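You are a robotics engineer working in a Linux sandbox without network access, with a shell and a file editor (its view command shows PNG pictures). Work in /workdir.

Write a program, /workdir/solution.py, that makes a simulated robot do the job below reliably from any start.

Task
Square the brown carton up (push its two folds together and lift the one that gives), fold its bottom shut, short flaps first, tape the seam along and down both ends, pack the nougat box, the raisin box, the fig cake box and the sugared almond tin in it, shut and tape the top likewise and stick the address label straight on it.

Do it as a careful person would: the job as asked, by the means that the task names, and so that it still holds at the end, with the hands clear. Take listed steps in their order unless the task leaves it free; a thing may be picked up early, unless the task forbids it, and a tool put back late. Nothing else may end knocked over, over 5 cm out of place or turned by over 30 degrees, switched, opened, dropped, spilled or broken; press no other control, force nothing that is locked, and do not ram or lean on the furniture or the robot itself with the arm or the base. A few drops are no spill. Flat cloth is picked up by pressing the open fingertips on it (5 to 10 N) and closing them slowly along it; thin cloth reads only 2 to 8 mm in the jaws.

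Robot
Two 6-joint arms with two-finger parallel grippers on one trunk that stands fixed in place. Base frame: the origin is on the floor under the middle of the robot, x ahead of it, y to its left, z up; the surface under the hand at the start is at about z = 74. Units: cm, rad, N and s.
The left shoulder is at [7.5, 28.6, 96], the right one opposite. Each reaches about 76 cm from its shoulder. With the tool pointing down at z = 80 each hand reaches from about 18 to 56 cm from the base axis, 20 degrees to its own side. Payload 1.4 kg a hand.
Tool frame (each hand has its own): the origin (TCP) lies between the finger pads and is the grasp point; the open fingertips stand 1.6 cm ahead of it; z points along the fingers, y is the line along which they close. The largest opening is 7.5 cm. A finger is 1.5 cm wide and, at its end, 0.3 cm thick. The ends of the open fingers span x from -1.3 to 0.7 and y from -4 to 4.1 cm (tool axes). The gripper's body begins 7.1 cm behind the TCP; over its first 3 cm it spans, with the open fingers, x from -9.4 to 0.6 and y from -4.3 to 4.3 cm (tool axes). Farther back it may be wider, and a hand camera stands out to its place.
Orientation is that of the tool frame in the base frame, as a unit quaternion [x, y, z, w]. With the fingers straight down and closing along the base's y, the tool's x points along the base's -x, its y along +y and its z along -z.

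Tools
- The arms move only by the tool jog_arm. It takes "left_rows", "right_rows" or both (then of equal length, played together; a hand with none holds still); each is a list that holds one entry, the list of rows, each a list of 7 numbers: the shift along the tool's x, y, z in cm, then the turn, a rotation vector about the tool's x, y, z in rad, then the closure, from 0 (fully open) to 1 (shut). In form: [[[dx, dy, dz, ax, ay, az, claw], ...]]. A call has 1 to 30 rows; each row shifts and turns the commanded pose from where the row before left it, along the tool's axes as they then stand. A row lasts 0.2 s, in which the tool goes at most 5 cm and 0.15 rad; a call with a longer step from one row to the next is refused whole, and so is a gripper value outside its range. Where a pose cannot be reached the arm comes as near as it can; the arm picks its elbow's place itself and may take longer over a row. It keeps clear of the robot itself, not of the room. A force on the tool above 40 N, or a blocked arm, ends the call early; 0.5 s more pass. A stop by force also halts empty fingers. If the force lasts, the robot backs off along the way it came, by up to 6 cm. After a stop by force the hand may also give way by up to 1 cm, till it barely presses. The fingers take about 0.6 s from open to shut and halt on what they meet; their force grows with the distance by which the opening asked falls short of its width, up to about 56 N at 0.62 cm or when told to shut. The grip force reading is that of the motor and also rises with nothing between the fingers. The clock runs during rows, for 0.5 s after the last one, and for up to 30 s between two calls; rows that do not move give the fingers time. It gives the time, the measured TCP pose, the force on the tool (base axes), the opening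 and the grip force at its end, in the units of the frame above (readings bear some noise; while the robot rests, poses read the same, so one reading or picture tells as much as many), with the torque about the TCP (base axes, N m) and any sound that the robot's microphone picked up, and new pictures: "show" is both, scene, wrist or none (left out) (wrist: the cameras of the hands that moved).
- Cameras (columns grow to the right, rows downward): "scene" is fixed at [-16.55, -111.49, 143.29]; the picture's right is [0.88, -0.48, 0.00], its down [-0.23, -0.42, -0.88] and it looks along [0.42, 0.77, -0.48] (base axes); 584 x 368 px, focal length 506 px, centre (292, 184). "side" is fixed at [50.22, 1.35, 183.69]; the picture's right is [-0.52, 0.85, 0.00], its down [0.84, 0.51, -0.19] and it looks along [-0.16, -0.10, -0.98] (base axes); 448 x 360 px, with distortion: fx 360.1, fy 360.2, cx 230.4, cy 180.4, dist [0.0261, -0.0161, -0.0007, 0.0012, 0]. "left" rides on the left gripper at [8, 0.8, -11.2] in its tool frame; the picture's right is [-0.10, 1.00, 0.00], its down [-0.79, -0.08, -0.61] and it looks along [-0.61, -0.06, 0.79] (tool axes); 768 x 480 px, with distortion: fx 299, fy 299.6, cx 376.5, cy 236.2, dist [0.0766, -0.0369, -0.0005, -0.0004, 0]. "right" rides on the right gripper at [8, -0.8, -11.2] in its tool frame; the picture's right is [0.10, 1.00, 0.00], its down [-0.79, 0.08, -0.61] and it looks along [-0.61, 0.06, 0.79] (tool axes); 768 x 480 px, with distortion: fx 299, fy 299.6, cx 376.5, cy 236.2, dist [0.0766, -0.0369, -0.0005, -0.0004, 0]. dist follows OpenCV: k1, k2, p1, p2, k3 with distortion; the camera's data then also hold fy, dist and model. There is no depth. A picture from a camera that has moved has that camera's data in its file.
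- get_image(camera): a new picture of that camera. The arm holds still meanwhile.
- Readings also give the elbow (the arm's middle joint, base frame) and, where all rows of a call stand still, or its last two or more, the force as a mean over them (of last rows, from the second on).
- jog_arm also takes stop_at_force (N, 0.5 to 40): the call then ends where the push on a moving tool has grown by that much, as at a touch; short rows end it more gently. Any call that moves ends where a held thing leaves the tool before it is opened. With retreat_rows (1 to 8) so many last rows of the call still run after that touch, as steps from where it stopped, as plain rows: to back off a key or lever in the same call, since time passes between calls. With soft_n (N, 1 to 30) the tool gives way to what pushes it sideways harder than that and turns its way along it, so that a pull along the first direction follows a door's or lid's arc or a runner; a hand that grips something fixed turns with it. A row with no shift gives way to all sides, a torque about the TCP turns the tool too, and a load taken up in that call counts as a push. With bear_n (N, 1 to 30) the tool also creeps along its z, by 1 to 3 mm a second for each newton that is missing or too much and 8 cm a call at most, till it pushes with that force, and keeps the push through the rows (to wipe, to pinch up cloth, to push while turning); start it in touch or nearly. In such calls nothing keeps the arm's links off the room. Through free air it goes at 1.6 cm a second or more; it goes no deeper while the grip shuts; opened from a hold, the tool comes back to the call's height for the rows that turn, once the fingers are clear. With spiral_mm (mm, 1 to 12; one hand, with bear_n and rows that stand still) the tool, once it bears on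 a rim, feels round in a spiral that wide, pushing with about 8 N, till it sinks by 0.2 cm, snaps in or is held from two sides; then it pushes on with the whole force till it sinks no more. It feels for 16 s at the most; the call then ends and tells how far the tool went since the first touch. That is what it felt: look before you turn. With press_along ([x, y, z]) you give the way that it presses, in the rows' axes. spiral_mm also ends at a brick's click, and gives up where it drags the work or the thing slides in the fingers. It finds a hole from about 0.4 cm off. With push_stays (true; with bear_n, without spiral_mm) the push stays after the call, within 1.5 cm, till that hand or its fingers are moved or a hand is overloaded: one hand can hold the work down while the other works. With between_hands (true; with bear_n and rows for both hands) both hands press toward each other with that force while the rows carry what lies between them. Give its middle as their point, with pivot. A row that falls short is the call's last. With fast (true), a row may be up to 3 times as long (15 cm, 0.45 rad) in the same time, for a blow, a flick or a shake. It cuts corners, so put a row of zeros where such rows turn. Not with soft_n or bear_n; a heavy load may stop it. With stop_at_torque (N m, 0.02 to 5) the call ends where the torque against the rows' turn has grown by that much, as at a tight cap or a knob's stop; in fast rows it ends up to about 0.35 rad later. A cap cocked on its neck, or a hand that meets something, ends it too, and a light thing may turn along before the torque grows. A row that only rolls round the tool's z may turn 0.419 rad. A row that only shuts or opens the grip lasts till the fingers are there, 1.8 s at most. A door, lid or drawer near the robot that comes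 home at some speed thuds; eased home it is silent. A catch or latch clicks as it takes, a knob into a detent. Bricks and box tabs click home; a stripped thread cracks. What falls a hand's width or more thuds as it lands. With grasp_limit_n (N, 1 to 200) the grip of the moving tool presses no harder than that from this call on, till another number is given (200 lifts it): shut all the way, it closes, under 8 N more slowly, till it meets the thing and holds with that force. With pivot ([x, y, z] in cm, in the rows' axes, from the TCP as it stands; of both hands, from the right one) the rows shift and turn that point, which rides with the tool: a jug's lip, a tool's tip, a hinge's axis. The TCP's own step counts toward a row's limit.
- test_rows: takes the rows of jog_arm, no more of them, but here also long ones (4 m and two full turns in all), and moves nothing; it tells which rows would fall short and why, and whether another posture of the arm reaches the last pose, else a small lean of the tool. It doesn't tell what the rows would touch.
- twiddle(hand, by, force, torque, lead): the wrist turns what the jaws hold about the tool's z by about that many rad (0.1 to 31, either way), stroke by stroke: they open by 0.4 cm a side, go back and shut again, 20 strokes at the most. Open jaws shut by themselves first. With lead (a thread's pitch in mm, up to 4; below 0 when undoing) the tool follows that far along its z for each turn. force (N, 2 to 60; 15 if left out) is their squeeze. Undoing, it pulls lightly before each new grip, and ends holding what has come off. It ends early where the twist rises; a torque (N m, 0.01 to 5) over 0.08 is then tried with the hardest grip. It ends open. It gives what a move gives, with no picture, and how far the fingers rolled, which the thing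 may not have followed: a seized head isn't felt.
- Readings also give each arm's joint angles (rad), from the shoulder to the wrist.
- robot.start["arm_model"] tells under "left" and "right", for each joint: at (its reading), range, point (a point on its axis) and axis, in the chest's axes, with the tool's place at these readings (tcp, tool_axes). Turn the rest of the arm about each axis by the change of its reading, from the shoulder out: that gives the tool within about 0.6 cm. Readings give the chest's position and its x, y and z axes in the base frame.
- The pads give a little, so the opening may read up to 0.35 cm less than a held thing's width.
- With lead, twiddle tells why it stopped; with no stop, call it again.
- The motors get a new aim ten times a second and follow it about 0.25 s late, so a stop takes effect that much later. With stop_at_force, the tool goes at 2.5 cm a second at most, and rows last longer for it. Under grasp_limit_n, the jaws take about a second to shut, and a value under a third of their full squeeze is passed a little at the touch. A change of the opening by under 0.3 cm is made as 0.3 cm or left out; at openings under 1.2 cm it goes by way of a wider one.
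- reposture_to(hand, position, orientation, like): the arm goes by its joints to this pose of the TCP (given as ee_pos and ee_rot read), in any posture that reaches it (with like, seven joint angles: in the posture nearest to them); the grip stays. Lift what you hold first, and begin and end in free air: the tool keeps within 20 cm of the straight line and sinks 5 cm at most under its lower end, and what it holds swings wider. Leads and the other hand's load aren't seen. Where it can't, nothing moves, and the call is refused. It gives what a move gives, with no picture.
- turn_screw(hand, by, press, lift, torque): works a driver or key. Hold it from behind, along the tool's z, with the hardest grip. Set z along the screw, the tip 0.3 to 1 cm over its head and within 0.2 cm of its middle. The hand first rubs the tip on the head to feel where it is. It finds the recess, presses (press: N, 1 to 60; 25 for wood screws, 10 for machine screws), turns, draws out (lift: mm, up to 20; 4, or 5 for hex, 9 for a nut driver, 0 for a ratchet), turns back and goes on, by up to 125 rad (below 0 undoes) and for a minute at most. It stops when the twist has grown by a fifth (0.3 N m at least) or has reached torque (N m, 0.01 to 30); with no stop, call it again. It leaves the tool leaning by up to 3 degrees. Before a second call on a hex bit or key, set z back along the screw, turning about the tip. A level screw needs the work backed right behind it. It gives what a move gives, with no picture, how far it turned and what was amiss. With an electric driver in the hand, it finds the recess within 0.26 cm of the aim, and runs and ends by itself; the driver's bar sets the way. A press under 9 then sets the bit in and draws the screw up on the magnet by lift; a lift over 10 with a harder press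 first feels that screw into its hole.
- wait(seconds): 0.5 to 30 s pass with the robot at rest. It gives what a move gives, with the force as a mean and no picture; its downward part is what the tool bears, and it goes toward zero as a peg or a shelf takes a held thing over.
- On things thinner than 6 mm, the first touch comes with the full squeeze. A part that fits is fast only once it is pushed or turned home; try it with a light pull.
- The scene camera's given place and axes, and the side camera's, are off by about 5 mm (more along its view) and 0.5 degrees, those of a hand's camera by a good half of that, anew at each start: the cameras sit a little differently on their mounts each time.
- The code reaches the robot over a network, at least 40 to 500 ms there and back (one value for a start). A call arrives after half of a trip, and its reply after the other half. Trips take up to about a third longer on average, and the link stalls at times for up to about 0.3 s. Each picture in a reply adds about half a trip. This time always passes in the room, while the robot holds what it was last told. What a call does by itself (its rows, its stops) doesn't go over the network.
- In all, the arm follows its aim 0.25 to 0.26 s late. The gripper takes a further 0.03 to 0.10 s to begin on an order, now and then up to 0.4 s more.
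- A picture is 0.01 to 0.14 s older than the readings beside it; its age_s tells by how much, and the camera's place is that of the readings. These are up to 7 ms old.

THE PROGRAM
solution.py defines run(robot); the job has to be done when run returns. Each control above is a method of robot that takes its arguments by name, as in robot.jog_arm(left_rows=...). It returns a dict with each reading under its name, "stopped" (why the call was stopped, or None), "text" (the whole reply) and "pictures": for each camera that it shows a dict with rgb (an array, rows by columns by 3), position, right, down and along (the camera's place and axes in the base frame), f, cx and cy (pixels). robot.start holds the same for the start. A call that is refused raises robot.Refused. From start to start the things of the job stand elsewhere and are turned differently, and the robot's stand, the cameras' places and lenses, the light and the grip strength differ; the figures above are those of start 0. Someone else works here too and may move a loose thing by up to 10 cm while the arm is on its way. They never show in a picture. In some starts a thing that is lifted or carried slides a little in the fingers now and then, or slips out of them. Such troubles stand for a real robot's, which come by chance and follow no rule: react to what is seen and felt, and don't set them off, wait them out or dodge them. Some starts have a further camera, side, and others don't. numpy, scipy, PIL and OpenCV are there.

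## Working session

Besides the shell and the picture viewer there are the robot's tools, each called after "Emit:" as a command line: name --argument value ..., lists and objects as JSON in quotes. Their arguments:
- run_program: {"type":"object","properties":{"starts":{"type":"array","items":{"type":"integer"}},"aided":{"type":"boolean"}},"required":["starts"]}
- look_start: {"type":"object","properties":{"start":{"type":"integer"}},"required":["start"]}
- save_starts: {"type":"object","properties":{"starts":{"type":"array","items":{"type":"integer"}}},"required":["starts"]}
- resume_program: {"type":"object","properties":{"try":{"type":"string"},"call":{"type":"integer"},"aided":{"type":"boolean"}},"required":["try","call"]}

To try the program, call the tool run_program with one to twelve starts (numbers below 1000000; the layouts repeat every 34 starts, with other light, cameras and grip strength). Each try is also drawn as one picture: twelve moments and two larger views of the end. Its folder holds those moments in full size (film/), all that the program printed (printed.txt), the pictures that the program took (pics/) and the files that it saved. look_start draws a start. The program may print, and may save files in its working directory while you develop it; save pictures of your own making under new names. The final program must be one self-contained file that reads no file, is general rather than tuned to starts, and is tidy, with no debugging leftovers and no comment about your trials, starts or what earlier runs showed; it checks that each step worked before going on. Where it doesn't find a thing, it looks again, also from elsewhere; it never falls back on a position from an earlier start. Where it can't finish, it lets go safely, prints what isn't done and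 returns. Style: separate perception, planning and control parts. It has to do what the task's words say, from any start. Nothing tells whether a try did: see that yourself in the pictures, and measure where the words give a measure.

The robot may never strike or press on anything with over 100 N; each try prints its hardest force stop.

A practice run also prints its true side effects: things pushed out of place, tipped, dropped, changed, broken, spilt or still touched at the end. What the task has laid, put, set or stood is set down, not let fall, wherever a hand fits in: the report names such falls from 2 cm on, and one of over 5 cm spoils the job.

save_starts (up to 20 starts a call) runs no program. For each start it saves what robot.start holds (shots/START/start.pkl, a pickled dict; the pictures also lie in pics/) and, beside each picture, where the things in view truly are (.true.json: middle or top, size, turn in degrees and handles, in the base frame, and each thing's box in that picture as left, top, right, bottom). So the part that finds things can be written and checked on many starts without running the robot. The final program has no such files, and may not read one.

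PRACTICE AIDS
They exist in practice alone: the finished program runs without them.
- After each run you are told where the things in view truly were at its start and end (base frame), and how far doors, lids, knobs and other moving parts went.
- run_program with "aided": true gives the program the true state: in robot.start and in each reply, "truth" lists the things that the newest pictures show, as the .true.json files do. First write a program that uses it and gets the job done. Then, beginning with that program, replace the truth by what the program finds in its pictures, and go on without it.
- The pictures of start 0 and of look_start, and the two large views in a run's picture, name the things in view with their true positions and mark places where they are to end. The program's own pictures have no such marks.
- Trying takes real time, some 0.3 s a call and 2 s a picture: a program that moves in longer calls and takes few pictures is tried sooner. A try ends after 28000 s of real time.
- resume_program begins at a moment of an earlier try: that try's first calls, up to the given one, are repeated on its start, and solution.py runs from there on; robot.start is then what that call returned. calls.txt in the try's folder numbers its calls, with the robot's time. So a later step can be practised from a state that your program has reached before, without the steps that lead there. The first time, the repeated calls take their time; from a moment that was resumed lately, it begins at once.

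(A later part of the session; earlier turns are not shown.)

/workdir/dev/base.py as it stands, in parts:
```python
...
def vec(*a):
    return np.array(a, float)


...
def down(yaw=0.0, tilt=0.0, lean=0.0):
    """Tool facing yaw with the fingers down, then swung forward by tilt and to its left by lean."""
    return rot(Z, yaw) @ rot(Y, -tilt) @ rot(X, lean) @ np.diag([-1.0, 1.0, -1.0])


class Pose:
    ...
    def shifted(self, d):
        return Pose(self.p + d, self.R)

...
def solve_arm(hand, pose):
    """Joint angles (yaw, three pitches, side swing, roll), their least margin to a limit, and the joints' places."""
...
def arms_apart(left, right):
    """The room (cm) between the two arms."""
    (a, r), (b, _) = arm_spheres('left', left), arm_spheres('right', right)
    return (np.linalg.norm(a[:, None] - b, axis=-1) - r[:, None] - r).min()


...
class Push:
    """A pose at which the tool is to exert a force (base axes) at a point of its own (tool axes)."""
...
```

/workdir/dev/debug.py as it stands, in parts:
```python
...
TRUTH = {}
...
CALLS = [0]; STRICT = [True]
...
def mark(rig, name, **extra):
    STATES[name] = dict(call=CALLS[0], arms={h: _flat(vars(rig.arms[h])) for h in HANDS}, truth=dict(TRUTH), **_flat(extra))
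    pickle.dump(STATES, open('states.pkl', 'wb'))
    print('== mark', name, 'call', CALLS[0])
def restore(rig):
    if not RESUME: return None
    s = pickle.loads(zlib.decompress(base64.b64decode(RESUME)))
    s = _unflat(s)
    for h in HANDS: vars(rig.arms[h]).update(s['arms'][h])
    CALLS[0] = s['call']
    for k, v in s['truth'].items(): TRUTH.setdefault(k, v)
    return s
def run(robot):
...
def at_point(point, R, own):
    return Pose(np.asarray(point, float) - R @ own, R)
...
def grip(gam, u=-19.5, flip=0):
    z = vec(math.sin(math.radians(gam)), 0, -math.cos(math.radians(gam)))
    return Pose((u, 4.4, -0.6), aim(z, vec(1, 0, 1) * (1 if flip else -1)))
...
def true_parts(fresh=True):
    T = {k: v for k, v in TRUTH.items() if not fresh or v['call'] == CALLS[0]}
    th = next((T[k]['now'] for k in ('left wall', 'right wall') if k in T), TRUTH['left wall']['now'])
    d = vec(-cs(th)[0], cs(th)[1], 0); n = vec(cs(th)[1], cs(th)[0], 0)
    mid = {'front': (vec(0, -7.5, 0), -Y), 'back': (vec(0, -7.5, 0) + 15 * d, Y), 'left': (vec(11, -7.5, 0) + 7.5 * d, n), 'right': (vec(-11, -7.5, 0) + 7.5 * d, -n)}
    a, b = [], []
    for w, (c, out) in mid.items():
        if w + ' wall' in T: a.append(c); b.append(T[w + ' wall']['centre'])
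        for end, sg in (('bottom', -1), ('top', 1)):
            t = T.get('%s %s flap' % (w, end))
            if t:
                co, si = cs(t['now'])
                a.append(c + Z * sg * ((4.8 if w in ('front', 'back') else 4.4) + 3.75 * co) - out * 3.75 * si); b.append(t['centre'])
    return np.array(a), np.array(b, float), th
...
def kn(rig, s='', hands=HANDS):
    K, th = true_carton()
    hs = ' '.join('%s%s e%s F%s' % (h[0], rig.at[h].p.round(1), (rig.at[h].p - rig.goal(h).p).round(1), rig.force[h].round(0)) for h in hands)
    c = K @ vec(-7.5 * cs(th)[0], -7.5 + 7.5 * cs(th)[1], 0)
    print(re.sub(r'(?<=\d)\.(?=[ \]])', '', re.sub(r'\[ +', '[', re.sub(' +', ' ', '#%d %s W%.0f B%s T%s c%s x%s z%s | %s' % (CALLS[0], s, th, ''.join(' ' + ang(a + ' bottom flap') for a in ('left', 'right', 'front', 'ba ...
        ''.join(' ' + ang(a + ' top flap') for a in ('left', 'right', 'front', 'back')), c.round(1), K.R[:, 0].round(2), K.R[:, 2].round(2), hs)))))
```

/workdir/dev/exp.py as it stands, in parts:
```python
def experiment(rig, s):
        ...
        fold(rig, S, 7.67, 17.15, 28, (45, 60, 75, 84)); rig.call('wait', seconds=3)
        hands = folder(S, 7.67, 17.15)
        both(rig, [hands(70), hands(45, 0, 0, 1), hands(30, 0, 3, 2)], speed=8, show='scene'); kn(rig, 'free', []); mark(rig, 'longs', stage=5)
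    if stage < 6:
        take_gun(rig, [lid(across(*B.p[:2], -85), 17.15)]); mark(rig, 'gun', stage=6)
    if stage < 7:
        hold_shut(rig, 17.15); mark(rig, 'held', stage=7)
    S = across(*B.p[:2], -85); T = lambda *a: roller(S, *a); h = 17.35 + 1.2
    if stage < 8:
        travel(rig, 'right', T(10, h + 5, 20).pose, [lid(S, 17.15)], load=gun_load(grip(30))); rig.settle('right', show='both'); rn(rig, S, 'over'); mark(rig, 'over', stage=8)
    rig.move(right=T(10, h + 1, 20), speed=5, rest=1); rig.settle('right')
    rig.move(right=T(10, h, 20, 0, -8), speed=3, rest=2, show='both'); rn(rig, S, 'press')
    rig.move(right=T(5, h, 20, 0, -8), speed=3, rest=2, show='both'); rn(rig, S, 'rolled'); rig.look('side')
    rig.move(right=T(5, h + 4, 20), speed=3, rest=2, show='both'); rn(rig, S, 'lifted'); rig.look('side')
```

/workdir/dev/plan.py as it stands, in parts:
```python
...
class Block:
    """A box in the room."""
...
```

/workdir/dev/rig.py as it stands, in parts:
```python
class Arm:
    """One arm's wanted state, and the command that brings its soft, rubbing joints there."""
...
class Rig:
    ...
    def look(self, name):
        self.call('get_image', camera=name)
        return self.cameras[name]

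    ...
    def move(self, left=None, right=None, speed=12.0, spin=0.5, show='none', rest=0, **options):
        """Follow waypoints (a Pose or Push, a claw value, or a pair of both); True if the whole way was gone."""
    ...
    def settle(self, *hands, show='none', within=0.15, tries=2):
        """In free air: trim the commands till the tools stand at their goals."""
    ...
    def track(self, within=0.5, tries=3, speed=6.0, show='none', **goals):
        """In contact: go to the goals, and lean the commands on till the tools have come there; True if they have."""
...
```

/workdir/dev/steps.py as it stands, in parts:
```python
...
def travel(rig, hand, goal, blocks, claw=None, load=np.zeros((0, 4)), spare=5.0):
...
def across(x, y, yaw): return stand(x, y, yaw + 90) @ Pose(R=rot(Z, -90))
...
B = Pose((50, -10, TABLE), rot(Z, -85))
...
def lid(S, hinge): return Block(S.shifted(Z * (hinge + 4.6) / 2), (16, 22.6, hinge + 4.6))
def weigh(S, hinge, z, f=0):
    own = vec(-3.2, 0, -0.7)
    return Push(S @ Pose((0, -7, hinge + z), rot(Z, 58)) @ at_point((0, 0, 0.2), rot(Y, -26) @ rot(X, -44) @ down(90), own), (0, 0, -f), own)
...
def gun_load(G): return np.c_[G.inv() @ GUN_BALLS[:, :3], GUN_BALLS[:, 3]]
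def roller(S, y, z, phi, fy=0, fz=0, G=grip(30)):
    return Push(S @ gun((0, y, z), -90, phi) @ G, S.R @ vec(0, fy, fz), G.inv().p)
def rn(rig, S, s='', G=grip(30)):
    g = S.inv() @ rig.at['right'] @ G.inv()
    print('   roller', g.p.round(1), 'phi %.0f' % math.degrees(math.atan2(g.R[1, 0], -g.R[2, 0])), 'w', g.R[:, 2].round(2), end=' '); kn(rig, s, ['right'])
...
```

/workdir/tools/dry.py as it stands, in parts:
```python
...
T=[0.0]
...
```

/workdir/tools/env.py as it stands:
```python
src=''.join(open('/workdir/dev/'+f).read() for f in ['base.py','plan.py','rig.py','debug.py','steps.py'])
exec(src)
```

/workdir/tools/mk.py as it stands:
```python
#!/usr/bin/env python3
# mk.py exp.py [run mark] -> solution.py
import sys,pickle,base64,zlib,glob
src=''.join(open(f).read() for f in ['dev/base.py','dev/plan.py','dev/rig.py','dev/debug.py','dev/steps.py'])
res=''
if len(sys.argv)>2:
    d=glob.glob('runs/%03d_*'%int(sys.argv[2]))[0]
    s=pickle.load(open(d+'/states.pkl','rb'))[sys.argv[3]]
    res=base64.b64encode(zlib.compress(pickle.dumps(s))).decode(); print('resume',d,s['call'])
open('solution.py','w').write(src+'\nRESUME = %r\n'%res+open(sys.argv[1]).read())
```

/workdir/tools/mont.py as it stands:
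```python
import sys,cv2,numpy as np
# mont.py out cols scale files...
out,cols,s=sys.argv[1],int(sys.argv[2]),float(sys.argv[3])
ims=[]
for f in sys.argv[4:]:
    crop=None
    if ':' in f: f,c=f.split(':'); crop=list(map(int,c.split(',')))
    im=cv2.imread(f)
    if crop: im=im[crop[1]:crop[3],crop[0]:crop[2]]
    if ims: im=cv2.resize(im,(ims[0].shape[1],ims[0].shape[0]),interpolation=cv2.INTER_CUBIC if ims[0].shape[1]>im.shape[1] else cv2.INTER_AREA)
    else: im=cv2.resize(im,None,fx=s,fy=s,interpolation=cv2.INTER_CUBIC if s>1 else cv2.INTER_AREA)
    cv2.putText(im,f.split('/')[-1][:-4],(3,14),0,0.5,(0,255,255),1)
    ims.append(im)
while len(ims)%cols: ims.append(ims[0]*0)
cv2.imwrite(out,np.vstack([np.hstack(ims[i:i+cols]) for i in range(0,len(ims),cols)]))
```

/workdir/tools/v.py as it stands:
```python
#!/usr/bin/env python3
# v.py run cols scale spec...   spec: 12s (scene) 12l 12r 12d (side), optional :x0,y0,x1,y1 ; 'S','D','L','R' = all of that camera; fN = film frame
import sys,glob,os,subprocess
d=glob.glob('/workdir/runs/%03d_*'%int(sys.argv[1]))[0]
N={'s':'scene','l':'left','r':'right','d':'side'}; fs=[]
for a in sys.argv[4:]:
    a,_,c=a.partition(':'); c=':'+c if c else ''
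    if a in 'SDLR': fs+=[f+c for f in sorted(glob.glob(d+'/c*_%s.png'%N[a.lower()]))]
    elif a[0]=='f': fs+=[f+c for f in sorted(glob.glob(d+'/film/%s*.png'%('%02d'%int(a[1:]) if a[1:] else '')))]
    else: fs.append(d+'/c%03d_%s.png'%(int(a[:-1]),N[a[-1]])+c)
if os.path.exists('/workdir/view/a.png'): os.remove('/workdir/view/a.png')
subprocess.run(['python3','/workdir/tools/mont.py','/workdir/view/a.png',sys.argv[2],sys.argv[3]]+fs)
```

```bash
cd /workdir; cat > /tmp/r.py <<'E'
exec(open('/workdir/tools/env.py').read())
for gam in (30,45):
  G=grip(gam)
  for hinge in (17.15,9.95):
    print('gam',gam,'hinge',hinge)
    L=weigh(B,hinge,0,10).pose
    for y,z in ((12.4,-5),(12.4,0),(10,1.4),(10,5),(5,1.4),(0,1.4),(-11,1.4),(-12.4,-5)):
        print('%5.1f %4.1f'%(y,z),' '.join('%5.2f/%3.0f'%(solve_arm('right',roller(B,y,hinge+z,phi,G=G).pose)[1],arms_apart(L,roller(B,y,hinge+z,phi,G=G).pose)) for phi in range(0,91,10)))
E
python3 /tmp/r.py
```

```text
gam 30 hinge 17.15
 12.4 -5.0 -1.28/ 16 -0.77/ 13 -0.24/ 10  0.31/  8  0.48/  6  0.48/  5  0.48/  3  0.48/  2  0.37/  1 -0.03/  1
 12.4  0.0 -1.46/ 17 -0.97/ 14 -0.45/ 12  0.09/  9  0.48/  7  0.48/  5  0.48/  5  0.48/  4  0.48/  3  0.15/  1
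 10.0  1.4 -1.30/ 15 -0.82/ 13 -0.31/ 11  0.22/  9  0.48/  7  0.48/  6  0.48/  6  0.48/  4  0.48/  3  0.16/  2
 10.0  5.0 -1.47/ 17 -1.00/ 15 -0.50/ 13  0.03/ 11  0.48/  9  0.48/  8  0.48/  7  0.48/  7  0.48/  5  0.33/  4
  5.0  1.4 -0.86/ 12 -0.39/ 10  0.11/  9  0.48/  8  0.48/  7  0.48/  7  0.48/  7  0.48/  6  0.44/  6  0.05/  5
  0.0  1.4 -0.42/  9 -0.05/  8  0.39/  8  0.48/  8  0.48/  9  0.48/  9  0.48/  9  0.43/  9  0.25/  9 -0.06/  9
-11.0  1.4  0.02/  9  0.27/ 10  0.47/ 11  0.47/ 12  0.47/ 13  0.47/ 15  0.37/ 17  0.15/ 18 -0.07/ 18 -0.48/ 19
-12.4 -5.0  0.31/  6  0.47/  8  0.47/  9  0.47/ 11  0.47/ 13  0.33/ 15  0.11/ 16 -0.11/ 17 -1.46/ 18 -2.82/ 20
gam 30 hinge 9.95
 12.4 -5.0 -1.07/ 16 -0.54/ 13  0.00/ 10  0.48/  8  0.48/  6  0.48/  5  0.48/  3  0.48/  2  0.13/  1 -0.23/  1
 12.4  0.0 -1.21/ 17 -0.69/ 14 -0.15/ 12  0.40/  9  0.48/  7  0.48/  5  0.48/  5  0.48/  4  0.29/  3 -0.10/  1
 10.0  1.4 -1.02/ 15 -0.52/ 13  0.01/ 11  0.48/  9  0.48/  7  0.48/  6  0.48/  6  0.48/  4  0.28/  3 -0.14/  2
 10.0  5.0 -1.15/ 17 -0.66/ 15 -0.14/ 13  0.40/ 11  0.48/  9  0.48/  8  0.48/  7  0.48/  7  0.44/  5 -0.00/  4
  5.0  1.4 -0.56/ 12 -0.06/ 10  0.47/  9  0.48/  8  0.48/  7  0.48/  7  0.48/  7  0.48/  6  0.15/  6 -0.33/  5
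  0.0  1.4 -0.21/  9  0.34/  8  0.48/  8  0.48/  8  0.48/  9  0.48/  9  0.48/  9  0.30/  9  0.01/  9 -0.57/  9
-11.0  1.4  0.32/  9  0.47/ 10  0.47/ 11  0.47/ 12  0.47/ 13  0.34/ 15  0.12/ 17 -0.10/ 18 -0.89/ 18 -1.49/ 19
-12.4 -5.0  0.47/  6  0.47/  8  0.47/  9  0.47/ 11  0.35/ 13  0.13/ 15 -0.08/ 16 -0.78/ 17 -1.56/ 19 -2.83/ 19
gam 45 hinge 17.15
 12.4 -5.0 -1.41/ 16 -0.85/ 13 -0.26/ 10  0.36/  7  0.43/  6  0.44/  5  0.44/  3  0.45/  2  0.30/  0 -0.17/  1
 12.4  0.0 -1.62/ 17 -1.08/ 14 -0.51/ 12  0.10/  9  0.43/  7  0.44/  5  0.44/  5  0.45/  4  0.47/  2  0.05/  1
 10.0  1.4 -1.48/ 15 -0.95/ 13 -0.38/ 11  0.21/  9  0.43/  7  0.44/  6  0.44/  6  0.45/  4  0.46/  3  0.07/  2
 10.0  5.0 -1.66/ 17 -1.15/ 15 -0.59/ 13 -0.01/ 11  0.43/  9  0.44/  8  0.44/  7  0.45/  7  0.46/  5  0.28/  4
  5.0  1.4 -1.04/ 12 -0.53/ 10  0.02/  9  0.43/  8  0.43/  7  0.43/  7  0.44/  7  0.45/  6  0.30/  6 -0.04/  5
  0.0  1.4 -0.62/  9 -0.25/  8  0.29/  8  0.42/  8  0.42/  9  0.42/  9  0.43/  9  0.35/ 10  0.12/ 10 -0.15/ 10
-11.0  1.4 -0.13/  9  0.16/ 10  0.40/ 11  0.39/ 12  0.39/ 13  0.38/ 15  0.39/ 17  0.16/ 19 -0.06/ 20 -0.80/ 20
-12.4 -5.0  0.20/  6  0.40/  8  0.39/  9  0.39/ 11  0.38/ 14  0.35/ 16  0.12/ 18 -0.10/ 19 -1.00/ 20 -2.24/ 22
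gam 45 hinge 9.95
 12.4 -5.0 -1.16/ 16 -0.58/ 13  0.04/ 10  0.43/  7  0.43/  6  0.44/  5  0.44/  3  0.45/  2 -0.00/  0 -0.39/  1
 12.4  0.0 -1.33/ 17 -0.76/ 14 -0.16/ 12  0.43/  9  0.43/  7  0.44/  5  0.44/  5  0.45/  4  0.20/  2 -0.25/  1
 10.0  1.4 -1.16/ 15 -0.60/ 13 -0.01/ 11  0.43/  9  0.43/  7  0.44/  6  0.44/  6  0.45/  4  0.20/  3 -0.29/  2
 10.0  5.0 -1.31/ 17 -0.76/ 15 -0.19/ 13  0.42/ 11  0.43/  9  0.44/  8  0.44/  7  0.45/  7  0.39/  5 -0.13/  4
  5.0  1.4 -0.70/ 12 -0.15/ 10  0.43/  9  0.43/  8  0.43/  7  0.43/  7  0.44/  7  0.36/  6  0.07/  6 -0.52/  5
  0.0  1.4 -0.25/  9  0.23/  8  0.42/  8  0.42/  8  0.42/  9  0.42/  9  0.39/  9  0.17/ 10 -0.09/ 10 -0.85/ 10
-11.0  1.4  0.20/  9  0.41/ 10  0.40/ 11  0.39/ 12  0.39/ 13  0.34/ 15  0.10/ 17 -0.13/ 19 -0.96/ 20 -2.47/ 20
-12.4 -5.0  0.41/  6  0.40/  8  0.39/  9  0.39/ 11  0.34/ 14  0.09/ 16 -0.15/ 18 -1.56/ 19 -2.49/ 20 -2.53/ 21
```

```bash
cd /workdir; sed -i 's/h + 5, 20)/h + 5, 38)/; s/h + 1, 20)/h + 1, 35)/; s/T(10, h, 20,/T(10, h, 35,/; s/T(5, h, 20,/T(5, h, 30,/; s/h + 4, 20)/h + 4, 30)/' dev/exp.py; python3 tools/mk.py dev/exp.py 68 second; python3 tools/dry.py
```

```text
resume runs/068_start42 157
== mark folded7 call 165
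== mark longs call 167
== mark gun call 171
== mark held call 176
travel right margin 0.38 [ 0.09  0.52  1.04  0.91  1.05 -1.57] room [8.7 0.1] [21.9 26.4 37.8  0.1 45.5 40.8 36.4 41.4 27.7  7.5  2.2]
   roller [-0.  10.  23.6] phi 38 w [1. 0. 0.] == mark over call 177
   roller [-0.  10.  18.6] phi 35 w [ 1. -0.  0.]    roller [-0.   5.  18.6] phi 30 w [ 1. -0.  0.]    roller [-0.   5.  22.6] phi 30 w [ 1. -0.  0.] dry time 69 s, calls 181
```

Emit:
resume_program --try "068_start42" --call 157 --aided true

```text
start 42: the program ran to its end; ended at 455 s after 46 calls; force stops 0; side effects: pc gun is still touched; pc carton back bottom is still touched; pc carton front bottom is still touched; picture: runs/071_start42/film.png
truly, at the start (base frame, cm): brown carton middle [44.7, -4.5, 74.2], turned -90.0 degrees; nougat box middle [39.6, 37.1, 75.2], turned -98.0 degrees; brown carton inside top [40.5, -4.5, 81.8], turned -90.0 degrees; raisin box middle [32.9, 23.4, 75.8], turned 22.0 degrees; fig cake box middle [29.1, 12.1, 75.5], turned 95.0 degrees; sugared almond tin middle [50.3, 34.2, 76.9], turned -42.0 degrees; address label middle [55.2, 23.0, 81.5], turned -90.0 degrees; brown carton front bottom flap middle [36.1, -4.5, 74.2], turned to 0.0 degrees (shut 90.0, open 0.0); brown carton left bottom flap middle [36.5, -1.0, 74.8], turned to 0.0 degrees (shut 90.0, open 0.0); brown carton back bottom flap middle [36.1, -19.5, 75.1], turned to 0.0 degrees (shut 90.0, open 0.0); brown carton left wall middle [44.7, -1.0, 74.8], turned to 2.0 degrees (shut 90.0, open 0.0); brown carton right bottom flap middle [36.5, -23.0, 74.4], turned to -0.0 degrees (shut 90.0, open 0.0); brown carton back wall middle [44.7, -19.5, 75.1], turned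 to 178.0 degrees (shut 90.0, open 0.0); brown carton right wall middle [44.7, -23.0, 74.4], turned to 2.0 degrees (shut 90.0, open 0.0); label feeder middle [57.8, 23.0, 77.7], turned -90.0 degrees; brown carton left top flap middle [52.9, -1.0, 74.8], turned to 0.0 degrees (shut 90.0, open 0.0)
truly, at the end (base frame, cm): brown carton middle [50.8, -4.8, 86.4], turned 177.0 degrees; nougat box middle [39.6, 37.1, 75.2], turned -98.0 degrees; brown carton inside top [50.4, -12.4, 90.6], turned 177.0 degrees; raisin box middle [32.9, 23.4, 75.8], turned 22.0 degrees; fig cake box middle [29.1, 12.1, 75.5], turned 95.0 degrees; sugared almond tin middle [50.3, 34.2, 76.9], turned -42.0 degrees; address label middle [55.2, 23.0, 81.5], turned -90.0 degrees; brown carton right bottom flap middle [42.7, -12.2, 90.9], turned to 89.4 degrees (shut 90.0, open 0.0); brown carton right wall middle [38.9, -11.8, 86.4], turned to 87.4 degrees (shut 90.0, open 0.0); brown carton back bottom flap middle [49.5, -16.3, 92.0], turned to 78.4 degrees (shut 90.0, open 0.0); red tape gun middle [54.8, -11.9, 109.3], turned -5.0 degrees; brown carton front bottom flap middle [50.6, -8.5, 92.0], turned to 78.5 degrees (shut 90.0, open 0.0); brown carton back wall middle [49.3, -20.1, 86.4], turned to 92.6 degrees (shut 90.0, open 0.0); brown carton right top flap middle [38.9, -11.8, 78.1], turned to -0.0 degrees (shut 90.0, open 0.0); brown carton back top flap middle [49.3, -20.0, 77.8], turned to 1.6 degrees (shut 90.0, open 0.0); brown carton front top flap middle [50.8, -4.6, 77.8], turned to -2.9 degrees (shut 90.0, open 0.0)
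truly, parts that move: brown carton front bottom flap turns from 90 (shut) to 0 (open) degrees: 0 at the start, 0 to 90.3 on the way, 78.5 at the end; brown carton left bottom flap turns from 90 (shut) to 0 (open) degrees: 0 at the start, 0 to 90 on the way, 89.4 at the end; brown carton back bottom flap turns from 90 (shut) to 0 (open) degrees: 0 at the start, 0 to 90.3 on the way, 78.4 at the end; brown carton left wall turns from 90 (shut) to 0 (open) degrees: 2 at the start, 2 to 2 on the way, 2 at the end; brown carton right bottom flap turns from 90 (shut) to 0 (open) degrees: -0 at the start, -0 to 90 on the way, 89.4 at the end; brown carton back wall turns from 90 (shut) to 0 (open) degrees: 178 at the start, 90.6 to 178 on the way, 92.6 at the end; brown carton right wall turns from 90 (shut) to 0 (open) degrees: 2 at the start, 2 to 89.4 on the way, 87.4 at the end; brown carton left top flap turns from 90 (shut) to 0 (open) degrees: 0 at the start, 0 to 0 on the way, 0 at the end
avel right margin 0.01 [-0.02  0.63  1.11  1.41  0.88  2.04] room [3.42 1.24] [21.9 25.5 30.9  1.2 18.  54.2 46.9 37.6 52.  38.8 14.1 35.6]
#166 fold45 W89 B 88 88 54 60 T 0~ -0 0 2 c[50.1 -9.4 86.4] x[0.99 0.1 -0 ] z[-0 -0 -1] | l[45.1 -3.8 95.7] e[-0.4 0.4 -0.5] F[-4 7 2] r[48.4 -14.1 96 ] e[-0.1 -0.3 -0.3] F[2 -5 1]
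#168 fold60 W87 B 89 89 61 79 T 0~ -0 -3 6 c[50.9 -11.1 86.4] x[1 0.05 0 ] z[0 -0 -1] | l[46.2 -5.4 95.6] e[0.5 0.2 -0 ] F[-3 7 5] r[47.6 -11.9 95.6] e[-0.3 0.5 0 ] F[2 -4 3]
#171 fold75 W87 B 90 90 73 89 T 0~ -0 -6 9 c[50.9 -11.5 86.3] x[1 0.05 0 ] z[0 0.01 -1 ] | l[46.1 -6.1 95 ] e[0.2 0.1 0.8] F[-3 8 13] r[47.6 -12.5 94.2] e[-0.1 -0.6 0 ] F[-0 -8 7]
#174 fold84 W87 B 90 90 90 90 T 0~ -0 -6 9 c[50.9 -11.5 86.3] x[1 0.05 0 ] z[-0 0.01 -1 ] | l[46.5 -6.9 94.4] e[0.5 -0.5 1.1] F[-7 14 17] r[47.6 -11.9 93.9] e[-0 -0.2 0.6] F[1 -15 16]
== mark folded7 call 174
#176 free W88 B 89 89 52 53 T 0~ -0 2 1 c[50.9 -10.4 86.4] x[1 0.05 -0 ] z[-0 0 -1] | 
== mark longs call 176
#182 grip 2.18 W88 B 89 89 52 53 T 0~ -0 2 1~ c[50.9 -10.3 86.4] x[1 0.05 -0 ] z[-0 0 -1] | r[40.3 -45.9 76.4] e[0.1 -0.4 -0.1] F[-1 -0 2]
== mark gun call 183
#189 weigh W88 B 89 89 58 57 T 0~ -0 2~ 4 c[50.9 -10.8 86.4] x[1 0.05 -0 ] z[-0 -0 -1] | l[41.6 -12.6 97.5] e[-0.2 -0 0.6] F[-2 1 4]
#190 weigh W88 B 89 89 78 78 T 0~ -0 2~ 3 c[50.9 -10.8 86.4] x[1 0.05 -0 ] z[-0 -0 -1] | l[41.7 -12.5 94.8] e[-0.1 0.1 -0.1] F[-0 0 10]
#192 weigh W88 B 89 89 78 78 T 0~ -0 2~ 4 c[50.9 -11.1 86.4] x[1 0.06 -0 ] z[-0 -0 -1] | l[41.6 -12.7 94.5] e[-0.2 -0.1 1.6] F[-5 2 23]
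== mark held call 192
travel right margin 0.40 [ 0.06  0.51  1.07  0.86  1.03 -1.62] room [8.7 0.1] [21.9 26.6 37.8  0.1 47.2 42.4 37.9 43.1 29.1  6.6  2.3]
   roller [-0.   9.7 23.4] phi 37 w [ 1. -0. -0.] #195 over W88 B 89 89 78 78 T 0~ -0 2~ 4 c[50.9 -11.2 86.4] x[1 0.05 -0 ] z[-0 -0 -1] | r[52.5 -10.4 115.7] e[0.1 0 0 ] F[-2 -0 -5]
== mark over call 195
   roller [ 1.5 11.4 16.6] phi 37 w [ 1.   -0.03  0.05] #199 press W88 B 90 90 89 78 T 0~ -0 2~ 5 c[50.9 -11.4 86.4] x[1 0.05 -0 ] z[-0 -0 -1] | r[54.2 -10.7 108.8] e[0.9 -0.3 -2.3] F[5 0 -1]
   roller [ 3.6 10.2 17. ] phi 38 w [ 0.99 -0.06  0.11] #200 rolled W89 B 90 89 86 79 T 0~ -0 2~ 2 c[50.4 -12.2 86.4] x[1 -0.04 -0 ] z[-0 -0 -1] | r[52.8 -11.6 108.9] e[2.8 -1.1 -2.7] F[9 -0 -1]
   roller [ 0.3  4.6 21.6] phi 29 w [ 1.   -0.    0.01] #202 lifted W87 B 89 89 78 78 T 0~ -0 2~ 2 c[50 -12.5 86.4] x[1 -0.06 0 ] z[0 -0 -1] | r[49.9 -10.7 114.8] e[-0.1 -0.1 -0.8] F[-1 0 -5]
```

```bash
cd /workdir; ls runs/071_start42 | tail -40 | tr '\n' ' '; python3 - <<'E'
import subprocess
subprocess.run('python3 tools/v.py 71 2 1 192s 199s 200r 202r'.split())
E
```

```text
c189_scene.json c189_scene.png c190_scene.json c190_scene.png c191_scene.json c191_scene.png c192_scene.json c192_scene.png c194_right.json c194_right.png c194_scene.json c194_scene.png c195_right.json c195_right.png c195_scene.json c195_scene.png c199_right.json c199_right.png c199_scene.json c199_scene.png c200_right.json c200_right.png c200_scene.json c200_scene.png c201_side.json c201_side.png c202_right.json c202_right.png c202_scene.json c202_scene.png c203_side.json c203_side.png calls.txt film film.png log.pkl pics printed.txt solution.py states.pkl 
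```

View /workdir/runs/071_start42/film.png

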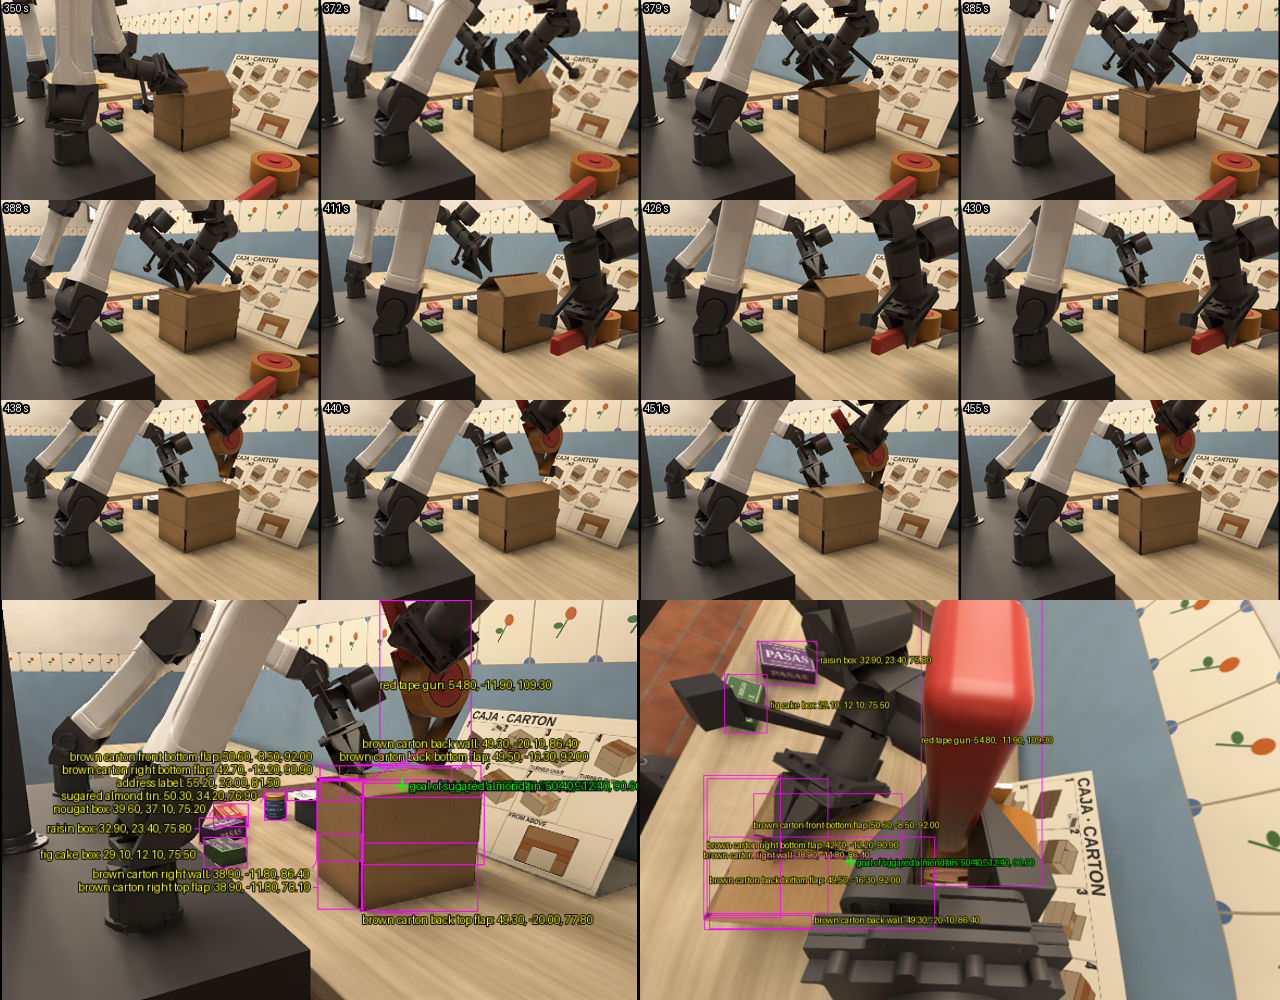

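```bash
cd /workdir; python3 tools/v.py 71 2 1.3 199s 200s 200r 202r
```

```text
(no output)
```

View /workdir/view/a.png

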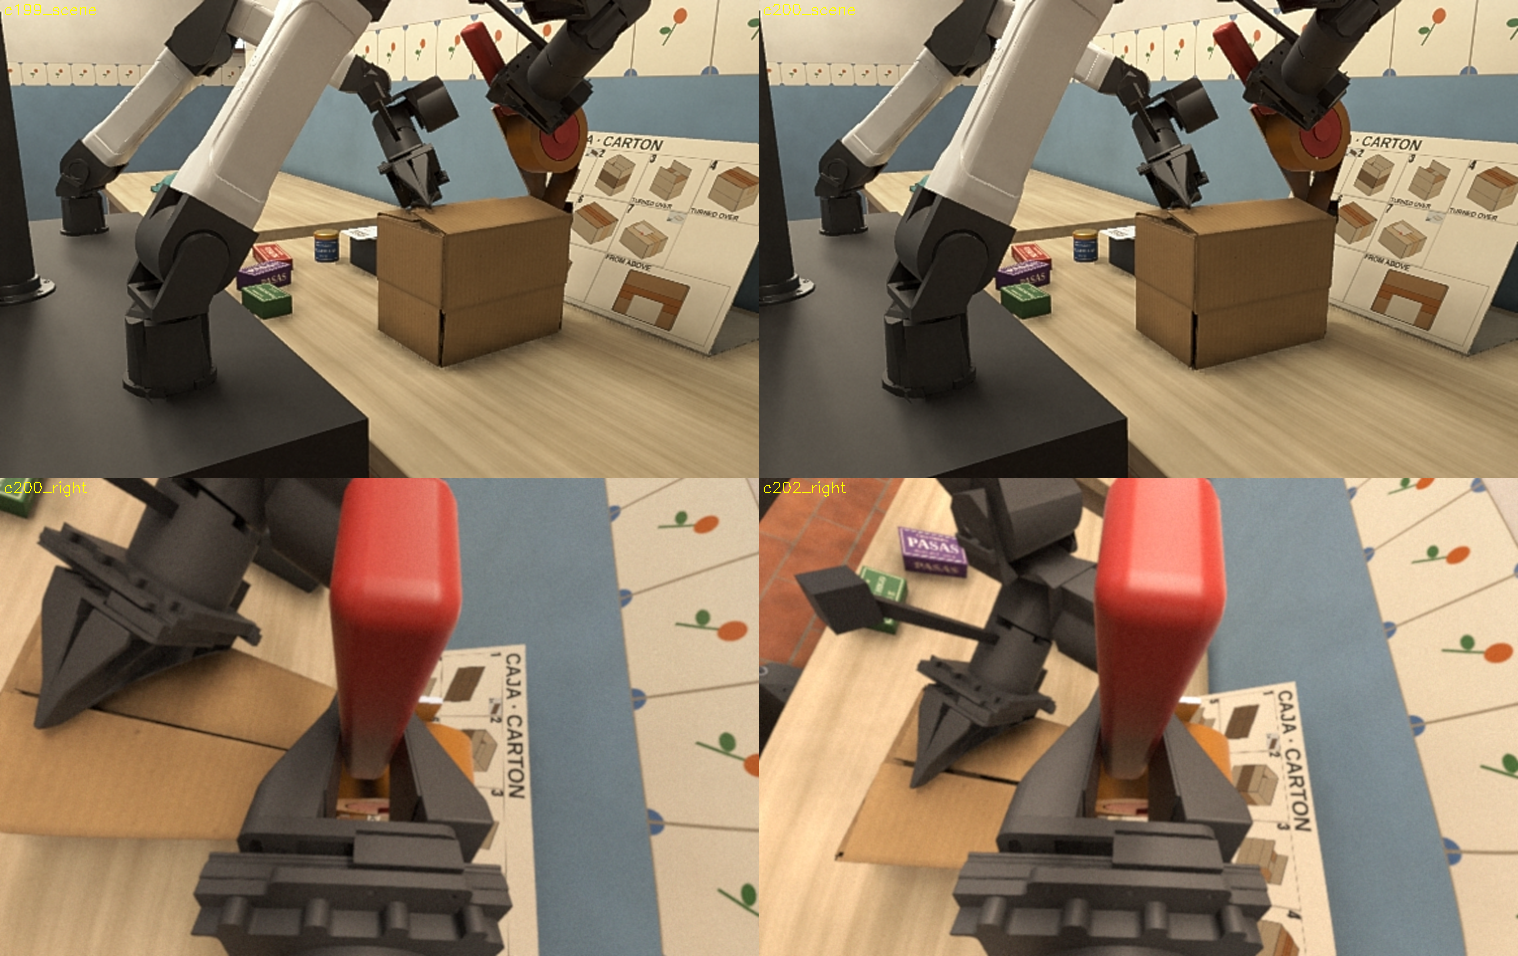

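```bash
cd /workdir
cat > /tmp/r.py <<'E'
exec(open('/workdir/tools/env.py').read())
def weigh(S,hinge,z,t,y=-8): return S@at_point((0,y,hinge+z),down(90,t),vec(0.5,0,1.6))
for hinge in (17.15,9.95):
  for t in (20,30,40,50,60):
    L=weigh(B,hinge,0,t)
    print(hinge,t,'m %.2f'%solve_arm('left',L)[1],solve_arm('left',L)[0],[round(arms_apart(L,roller(B,y,hinge+1.4,phi).pose),1) for y,phi in ((10,35),(5,25),(0,20),(-3,15))])
E
python3 /tmp/r.py
```

```text
17.15 20 m -0.29 [-0.87  1.17  0.24  1.53  0.28  0.93] [np.float64(1.2), np.float64(0.5), np.float64(-2.2), np.float64(-3.2)]
17.15 30 m -0.03 [-0.92  1.16  0.24  1.44  0.44  0.94] [np.float64(4.1), np.float64(3.2), np.float64(0.9), np.float64(-0.1)]
17.15 40 m 0.22 [-0.97  0.86  0.87  1.02  0.6   0.94] [np.float64(7.2), np.float64(6.2), np.float64(3.7), np.float64(3.0)]
17.15 50 m 0.48 [-1.03  0.76  1.14  0.76  0.76  0.92] [np.float64(8.1), np.float64(8.3), np.float64(6.8), np.float64(6.0)]
17.15 60 m 0.61 [-1.07  0.69  1.35  0.5   0.92  0.85] [np.float64(8.9), np.float64(9.2), np.float64(9.9), np.float64(9.0)]
9.95 20 m -0.05 [-0.87  1.3   0.24  1.4   0.28  0.93] [np.float64(1.2), np.float64(0.5), np.float64(-2.2), np.float64(-3.2)]
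9.95 30 m 0.21 [-0.92  1.    0.85  0.99  0.44  0.94] [np.float64(4.1), np.float64(3.2), np.float64(0.9), np.float64(-0.1)]
9.95 40 m 0.46 [-0.97  0.89  1.11  0.75  0.6   0.94] [np.float64(7.2), np.float64(6.2), np.float64(3.7), np.float64(3.0)]
9.95 50 m 0.69 [-1.03  0.82  1.31  0.52  0.76  0.92] [np.float64(10.3), np.float64(9.4), np.float64(6.8), np.float64(6.0)]
9.95 60 m 0.61 [-1.07  0.79  1.48  0.27  0.92  0.85] [np.float64(12.3), np.float64(12.5), np.float64(9.9), np.float64(9.0)]
```

```bash
cd /workdir; python3 - <<'E'
s=open('dev/steps.py').read()
a=s.index('def weigh('); b=s.index('GUN0 =')
s=s[:a]+"""def weigh(S, hinge, z, f=0, y=-7.5):
    own = vec(0.5, 0, 1.6)
    return Push(S @ at_point((0, y, hinge + z), down(90, 48), own), (0, 0, -f), own)
def hold_shut(rig, hinge):
    S = across(*B.p[:2], -85)
    travel(rig, 'left', weigh(S, hinge, 7).pose, [lid(S, hinge)], 0.2); rig.settle('left')
    for z, f in ((3.6, 1), (2, 7), (0.2, 12)):
        rig.track(left=weigh(S, hinge, z, f), tries=2, show='scene'); kn(rig, 'weigh', ['left'])
"""+s[b:]
open('dev/steps.py','w').write(s)
s=open('dev/exp.py').read()
s=s[:s.index('    if stage < 8:')]+"""    if stage < 8:
        travel(rig, 'right', T(5, h + 4, 30).pose, [Block(S.shifted(Z * 9), (16, 23, 18))], load=gun_load(grip(30))); rig.settle('right', show='both'); rn(rig, S, 'over'); mark(rig, 'over', stage=8)
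    rig.move(right=T(5, h + 1.5, 28), speed=5, rest=1); rig.settle('right')
    rig.move(right=T(5, h + 0.5, 28, 0, -5), speed=3, rest=2, show='both'); rn(rig, S, 'press')
    rig.move(right=T(0, h + 0.5, 22, 0, -5), speed=3, rest=2, show='both'); rn(rig, S, 'rolled'); rig.look('side')
    rig.move(right=T(0, h + 5, 22), speed=3, rest=2, show='both'); rn(rig, S, 'lifted'); rig.look('side')
"""
open('dev/exp.py','w').write(s)
E
python3 tools/mk.py dev/exp.py 71 gun; python3 tools/dry.py
```

```text
resume runs/071_start42 183
== mark held call 187
   roller [-0.   5.  22.6] phi 30 w [ 1.  0. -0.] == mark over call 188
   roller [-0.   5.  19.1] phi 28 w [1. 0. 0.]    roller [-0.  -0.  19.1] phi 22 w [1. 0. 0.]    roller [-0.  -0.  23.6] phi 22 w [1. 0. 0.] dry time 23 s, calls 192
```

Emit:
resume_program --try "071_start42" --call 183 --aided true

```text
start 42: the program ran to its end; ended at 411 s after 0 calls; force stops 0; side effects: pc gun is still touched; picture: runs/072_start42/film.png
truly, at the start (base frame, cm): brown carton middle [44.7, -4.5, 74.2], turned -90.0 degrees; nougat box middle [39.6, 37.1, 75.2], turned -98.0 degrees; brown carton inside top [40.5, -4.5, 81.8], turned -90.0 degrees; raisin box middle [32.9, 23.4, 75.8], turned 22.0 degrees; fig cake box middle [29.1, 12.1, 75.5], turned 95.0 degrees; sugared almond tin middle [50.3, 34.2, 76.9], turned -42.0 degrees; address label middle [55.2, 23.0, 81.5], turned -90.0 degrees; brown carton front bottom flap middle [36.1, -4.5, 74.2], turned to 0.0 degrees (shut 90.0, open 0.0); brown carton left bottom flap middle [36.5, -1.0, 74.8], turned to 0.0 degrees (shut 90.0, open 0.0); brown carton back bottom flap middle [36.1, -19.5, 75.1], turned to 0.0 degrees (shut 90.0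, open 0.0); brown carton left wall middle [44.7, -1.0, 74.8], turned to 2.0 degrees (shut 90.0, open 0.0); brown carton right bottom flap middle [36.5, -23.0, 74.4], turned to -0.0 degrees (shut 90.0, open 0.0); brown carton back wall middle [44.7, -19.5, 75.1], turned to 178.0 degrees (shut 90.0, open 0.0); brown carton right wall middle [44.7, -23.0, 74.4], turned to 2.0 degrees (shut 90.0, open 0.0); label feeder middle [57.8, 23.0, 77.7], turned -90.0 degrees; brown carton left top flap middle [52.9, -1.0, 74.8], turned to 0.0 degrees (shut 90.0, open 0.0)
truly, at the end (base frame, cm): brown carton middle [50.8, -2.7, 86.4], turned -177.0 degrees; nougat box middle [39.6, 37.1, 75.2], turned -98.0 degrees; brown carton inside top [51.2, -10.3, 90.6], turned -177.0 degrees; raisin box middle [32.9, 23.4, 75.8], turned 22.0 degrees; fig cake box middle [29.1, 12.1, 75.5], turned 95.0 degrees; sugared almond tin middle [50.3, 34.2, 76.9], turned -42.0 degrees; address label middle [55.2, 23.0, 81.5], turned -90.0 degrees; red tape gun middle [45.9, -42.3, 88.5], turned 8.0 degrees; brown carton front bottom flap middle [51.0, -5.7, 93.5], turned to 52.5 degrees (shut 90.0, open 0.0); brown carton right bottom flap middle [43.6, -10.9, 90.9], turned to 88.7 degrees (shut 90.0, open 0.0); brown carton right wall middle [39.7, -10.9, 86.4], turned to 87.7 degrees (shut 90.0, open 0.0); brown carton back bottom flap middle [50.8, -15.0, 93.5], turned to 53.0 degrees (shut 90.0, open 0.0); brown carton left bottom flap middle [58.3, -9.9, 90.9], turned to 88.7 degrees (shut 90.0, open 0.0); brown carton front top flap middle [50.8, -2.8, 77.8], turned to 1.8 degrees (shut 90.0, open 0.0); brown carton right top flap middle [39.7, -10.9, 78.2], turned to -0.0 degrees (shut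 90.0, open 0.0); brown carton back wall middle [51.0, -18.0, 86.4], turned to 92.3 degrees (shut 90.0, open 0.0)
truly, parts that move: brown carton front bottom flap turns from 90 (shut) to 0 (open) degrees: 0 at the start, 0 to 90.3 on the way, 52.5 at the end; brown carton left bottom flap turns from 90 (shut) to 0 (open) degrees: 0 at the start, 0 to 90 on the way, 88.7 at the end; brown carton back bottom flap turns from 90 (shut) to 0 (open) degrees: 0 at the start, 0 to 90.3 on the way, 53 at the end; brown carton left wall turns from 90 (shut) to 0 (open) degrees: 2 at the start, 2 to 2 on the way, 2 at the end; brown carton right bottom flap turns from 90 (shut) to 0 (open) degrees: -0 at the start, -0 to 90 on the way, 88.7 at the end; brown carton back wall turns from 90 (shut) to 0 (open) degrees: 178 at the start, 91 to 178 on the way, 92.3 at the end; brown carton right wall turns from 90 (shut) to 0 (open) degrees: 2 at the start, 2 to 89 on the way, 87.7 at the end; brown carton left top flap turns from 90 (shut) to 0 (open) degrees: 0 at the start, 0 to 0 on the way, 0 at the end
travel left margin -0.27 [-1.03  1.09  0.24  1.55  0.8   1.21] room [1.6  1.56] [23.3 14.7 38.7  1.6 37.7 29.4 26.5 41.7 29.3 27.8 15.2]
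no route
```

```bash
cd /workdir; python3 - <<'E'
s=open('dev/debug.py').read()
s=s.replace("    for k, v in s['truth'].items(): TRUTH.setdefault(k, v)\n","    for v in TRUTH.values(): v['call'] = s['call']\n    for k, v in s['truth'].items(): TRUTH.setdefault(k, v)\n")
s=s.replace("""    T = {k: v for k, v in TRUTH.items() if not fresh or v['call'] == CALLS[0]}
""","""    last = max(v['call'] for k, v in TRUTH.items() if 'wall' in k or 'flap' in k)
    T = {k: v for k, v in TRUTH.items() if v['call'] >= last - (0 if fresh else 8)}
""")
open('dev/debug.py','w').write(s)
E
python3 tools/mk.py dev/exp.py 71 gun; python3 tools/dry.py
```

```text
resume runs/071_start42 183
== mark held call 187
   roller [-0.   5.  22.6] phi 30 w [ 1.  0. -0.] == mark over call 188
   roller [-0.   5.  19.1] phi 28 w [1. 0. 0.]    roller [-0.  -0.  19.1] phi 22 w [1. 0. 0.]    roller [-0.  -0.  23.6] phi 22 w [1. 0. 0.] dry time 23 s, calls 192
```

Emit:
resume_program --try "071_start42" --call 183 --aided true

```text
start 42: the program ran to its end; ended at 448 s after 18 calls; force stops 0; side effects: pc carton back bottom is still touched; pc carton front bottom is still touched; pc gun is still touched; picture: runs/073_start42/film.png
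truly, at the start (base frame, cm): brown carton middle [44.7, -4.5, 74.2], turned -90.0 degrees; nougat box middle [39.6, 37.1, 75.2], turned -98.0 degrees; brown carton inside top [40.5, -4.5, 81.8], turned -90.0 degrees; raisin box middle [32.9, 23.4, 75.8], turned 22.0 degrees; fig cake box middle [29.1, 12.1, 75.5], turned 95.0 degrees; sugared almond tin middle [50.3, 34.2, 76.9], turned -42.0 degrees; address label middle [55.2, 23.0, 81.5], turned -90.0 degrees; brown carton front bottom flap middle [36.1, -4.5, 74.2], turned to 0.0 degrees (shut 90.0, open 0.0); brown carton left bottom flap middle [36.5, -1.0, 74.8], turned to 0.0 degrees (shut 90.0, open 0.0); brown carton back bottom flap middle [36.1, -19.5, 75.1], turned to 0.0 degrees (shut 90.0, open 0.0); brown carton left wall middle [44.7, -1.0, 74.8], turned to 2.0 degrees (shut 90.0, open 0.0); brown carton right bottom flap middle [36.5, -23.0, 74.4], turned to -0.0 degrees (shut 90.0, open 0.0); brown carton back wall middle [44.7, -19.5, 75.1], turned to 178.0 degrees (shut 90.0, open 0.0); brown carton right wall middle [44.7, -23.0, 74.4], turned to 2.0 degrees (shut 90.0, open 0.0); label feeder middle [57.8, 23.0, 77.7], turned -90.0 degrees; brown carton left top flap middle [52.9, -1.0, 74.8], turned to 0.0 degrees (shut 90.0, open 0.0)
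truly, at the end (base frame, cm): brown carton middle [50.8, -2.7, 86.4], turned -177.0 degrees; nougat box middle [39.6, 37.1, 75.2], turned -98.0 degrees; brown carton inside top [51.2, -10.4, 90.6], turned -177.0 degrees; raisin box middle [32.9, 23.4, 75.8], turned 22.0 degrees; fig cake box middle [29.1, 12.1, 75.5], turned 95.0 degrees; sugared almond tin middle [50.3, 34.2, 76.9], turned -42.0 degrees; address label middle [55.2, 23.0, 81.5], turned -90.0 degrees; brown carton right bottom flap middle [43.6, -10.9, 90.8], turned to 90.0 degrees (shut 90.0, open 0.0); brown carton right wall middle [39.7, -11.0, 86.4], turned to 87.6 degrees (shut 90.0, open 0.0); brown carton front bottom flap middle [51.0, -6.5, 91.2], turned to 89.5 degrees (shut 90.0, open 0.0); brown carton back bottom flap middle [50.8, -14.3, 91.2], turned to 90.3 degrees (shut 90.0, open 0.0); red tape gun middle [51.7, -11.2, 110.7], turned -12.0 degrees; brown carton back wall middle [51.0, -18.1, 86.4], turned to 92.4 degrees (shut 90.0, open 0.0); brown carton left bottom flap middle [58.3, -9.9, 90.8], turned to 90.0 degrees (shut 90.0, open 0.0); brown carton right top flap middle [39.7, -11.0, 78.2], turned to -0.0 degrees (shut 90.0, open 0.0); brown carton front top flap middle [50.8, -2.8, 77.8], turned to 1.3 degrees (shut 90.0, open 0.0)
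truly, parts that move: brown carton front bottom flap turns from 90 (shut) to 0 (open) degrees: 0 at the start, 0 to 89.5 on the way, 89.5 at the end; brown carton left bottom flap turns from 90 (shut) to 0 (open) degrees: 0 at the start, 0 to 90 on the way, 90 at the end; brown carton back bottom flap turns from 90 (shut) to 0 (open) degrees: 0 at the start, 0 to 90.3 on the way, 90.3 at the end; brown carton left wall turns from 90 (shut) to 0 (open) degrees: 2 at the start, 2 to 2 on the way, 2 at the end; brown carton right bottom flap turns from 90 (shut) to 0 (open) degrees: -0 at the start, -0 to 90 on the way, 90 at the end; brown carton back wall turns from 90 (shut) to 0 (open) degrees: 178 at the start, 92.3 to 178 on the way, 92.4 at the end; brown carton right wall turns from 90 (shut) to 0 (open) degrees: 2 at the start, 2 to 87.7 on the way, 87.6 at the end; brown carton left top flap turns from 90 (shut) to 0 (open) degrees: 0 at the start, 0 to 0 on the way, 0 at the end
#188 weigh W88 B 89 89 54 63 T 0~ -0 2 1 c[50.9 -10.4 86.4] x[1 0.05 -0 ] z[-0 0 -1] | l[42.6 -10.8 96.6] e[0.1 -0.2 0.4] F[-0 -1 3]
#190 weigh W88 B 89 90 74 85 T 0~ -0 2 1 c[50.9 -10.3 86.4] x[1 0.05 -0 ] z[-0 -0 -1] | l[42.1 -10.1 94.2] e[-0.4 0.6 -0.4] F[-1 3 6]
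#192 weigh W88 B 90 90 89 90 T 0~ -0 1 1~ c[50.9 -10.4 86.4] x[1 0.05 -0 ] z[-0 0.01 -1 ] | l[43.1 -11.2 93.3] e[0.5 -0.6 0.5] F[1 -1 14]
== mark held call 192
   roller [ 0.   4.7 22.4] phi 29 w [ 1. -0. -0.] #194 over W88 B 90 90 89 90 T 0~ -0 1 1~ c[50.9 -10.4 86.4] x[1 0.05 -0 ] z[-0 0.01 -1 ] | r[50 -9.9 115.6] e[0.1 -0 -0 ] F[-3 0 -5]
== mark over call 194
   roller [-0.3  5.2 19.8] phi 29 w [ 1.    0.   -0.01] #197 press W88 B 90 90 90 90 T 0~ -0 1 1~ c[50.9 -10.4 86.4] x[1 0.05 -0 ] z[-0 0 -1] | r[50.6 -9.8 113 ] e[-0 0.1 0.7] F[3 -1 3]
   roller [-0.2  1.2 19.7] phi 25 w [ 1.    0.01 -0.01] #198 rolled W88 B 90 90 90 90 T 0~ -0 1 1~ c[50.9 -10.4 86.4] x[1 0.05 -0 ] z[-0 0 -1] | r[47.9 -9.9 113.2] e[0.3 -0 0.5] F[2 -1 3]
   roller [-0.1 -0.6 23. ] phi 20 w [ 1. -0. -0.] #200 lifted W88 B 90 90 90 90 T 0~ -0 1 1~ c[50.9 -10.4 86.4] x[1 0.05 -0 ] z[-0 0 -1] | r[47.6 -9.9 116.8] e[-0.1 0 -0.5] F[-2 0 -5]
```

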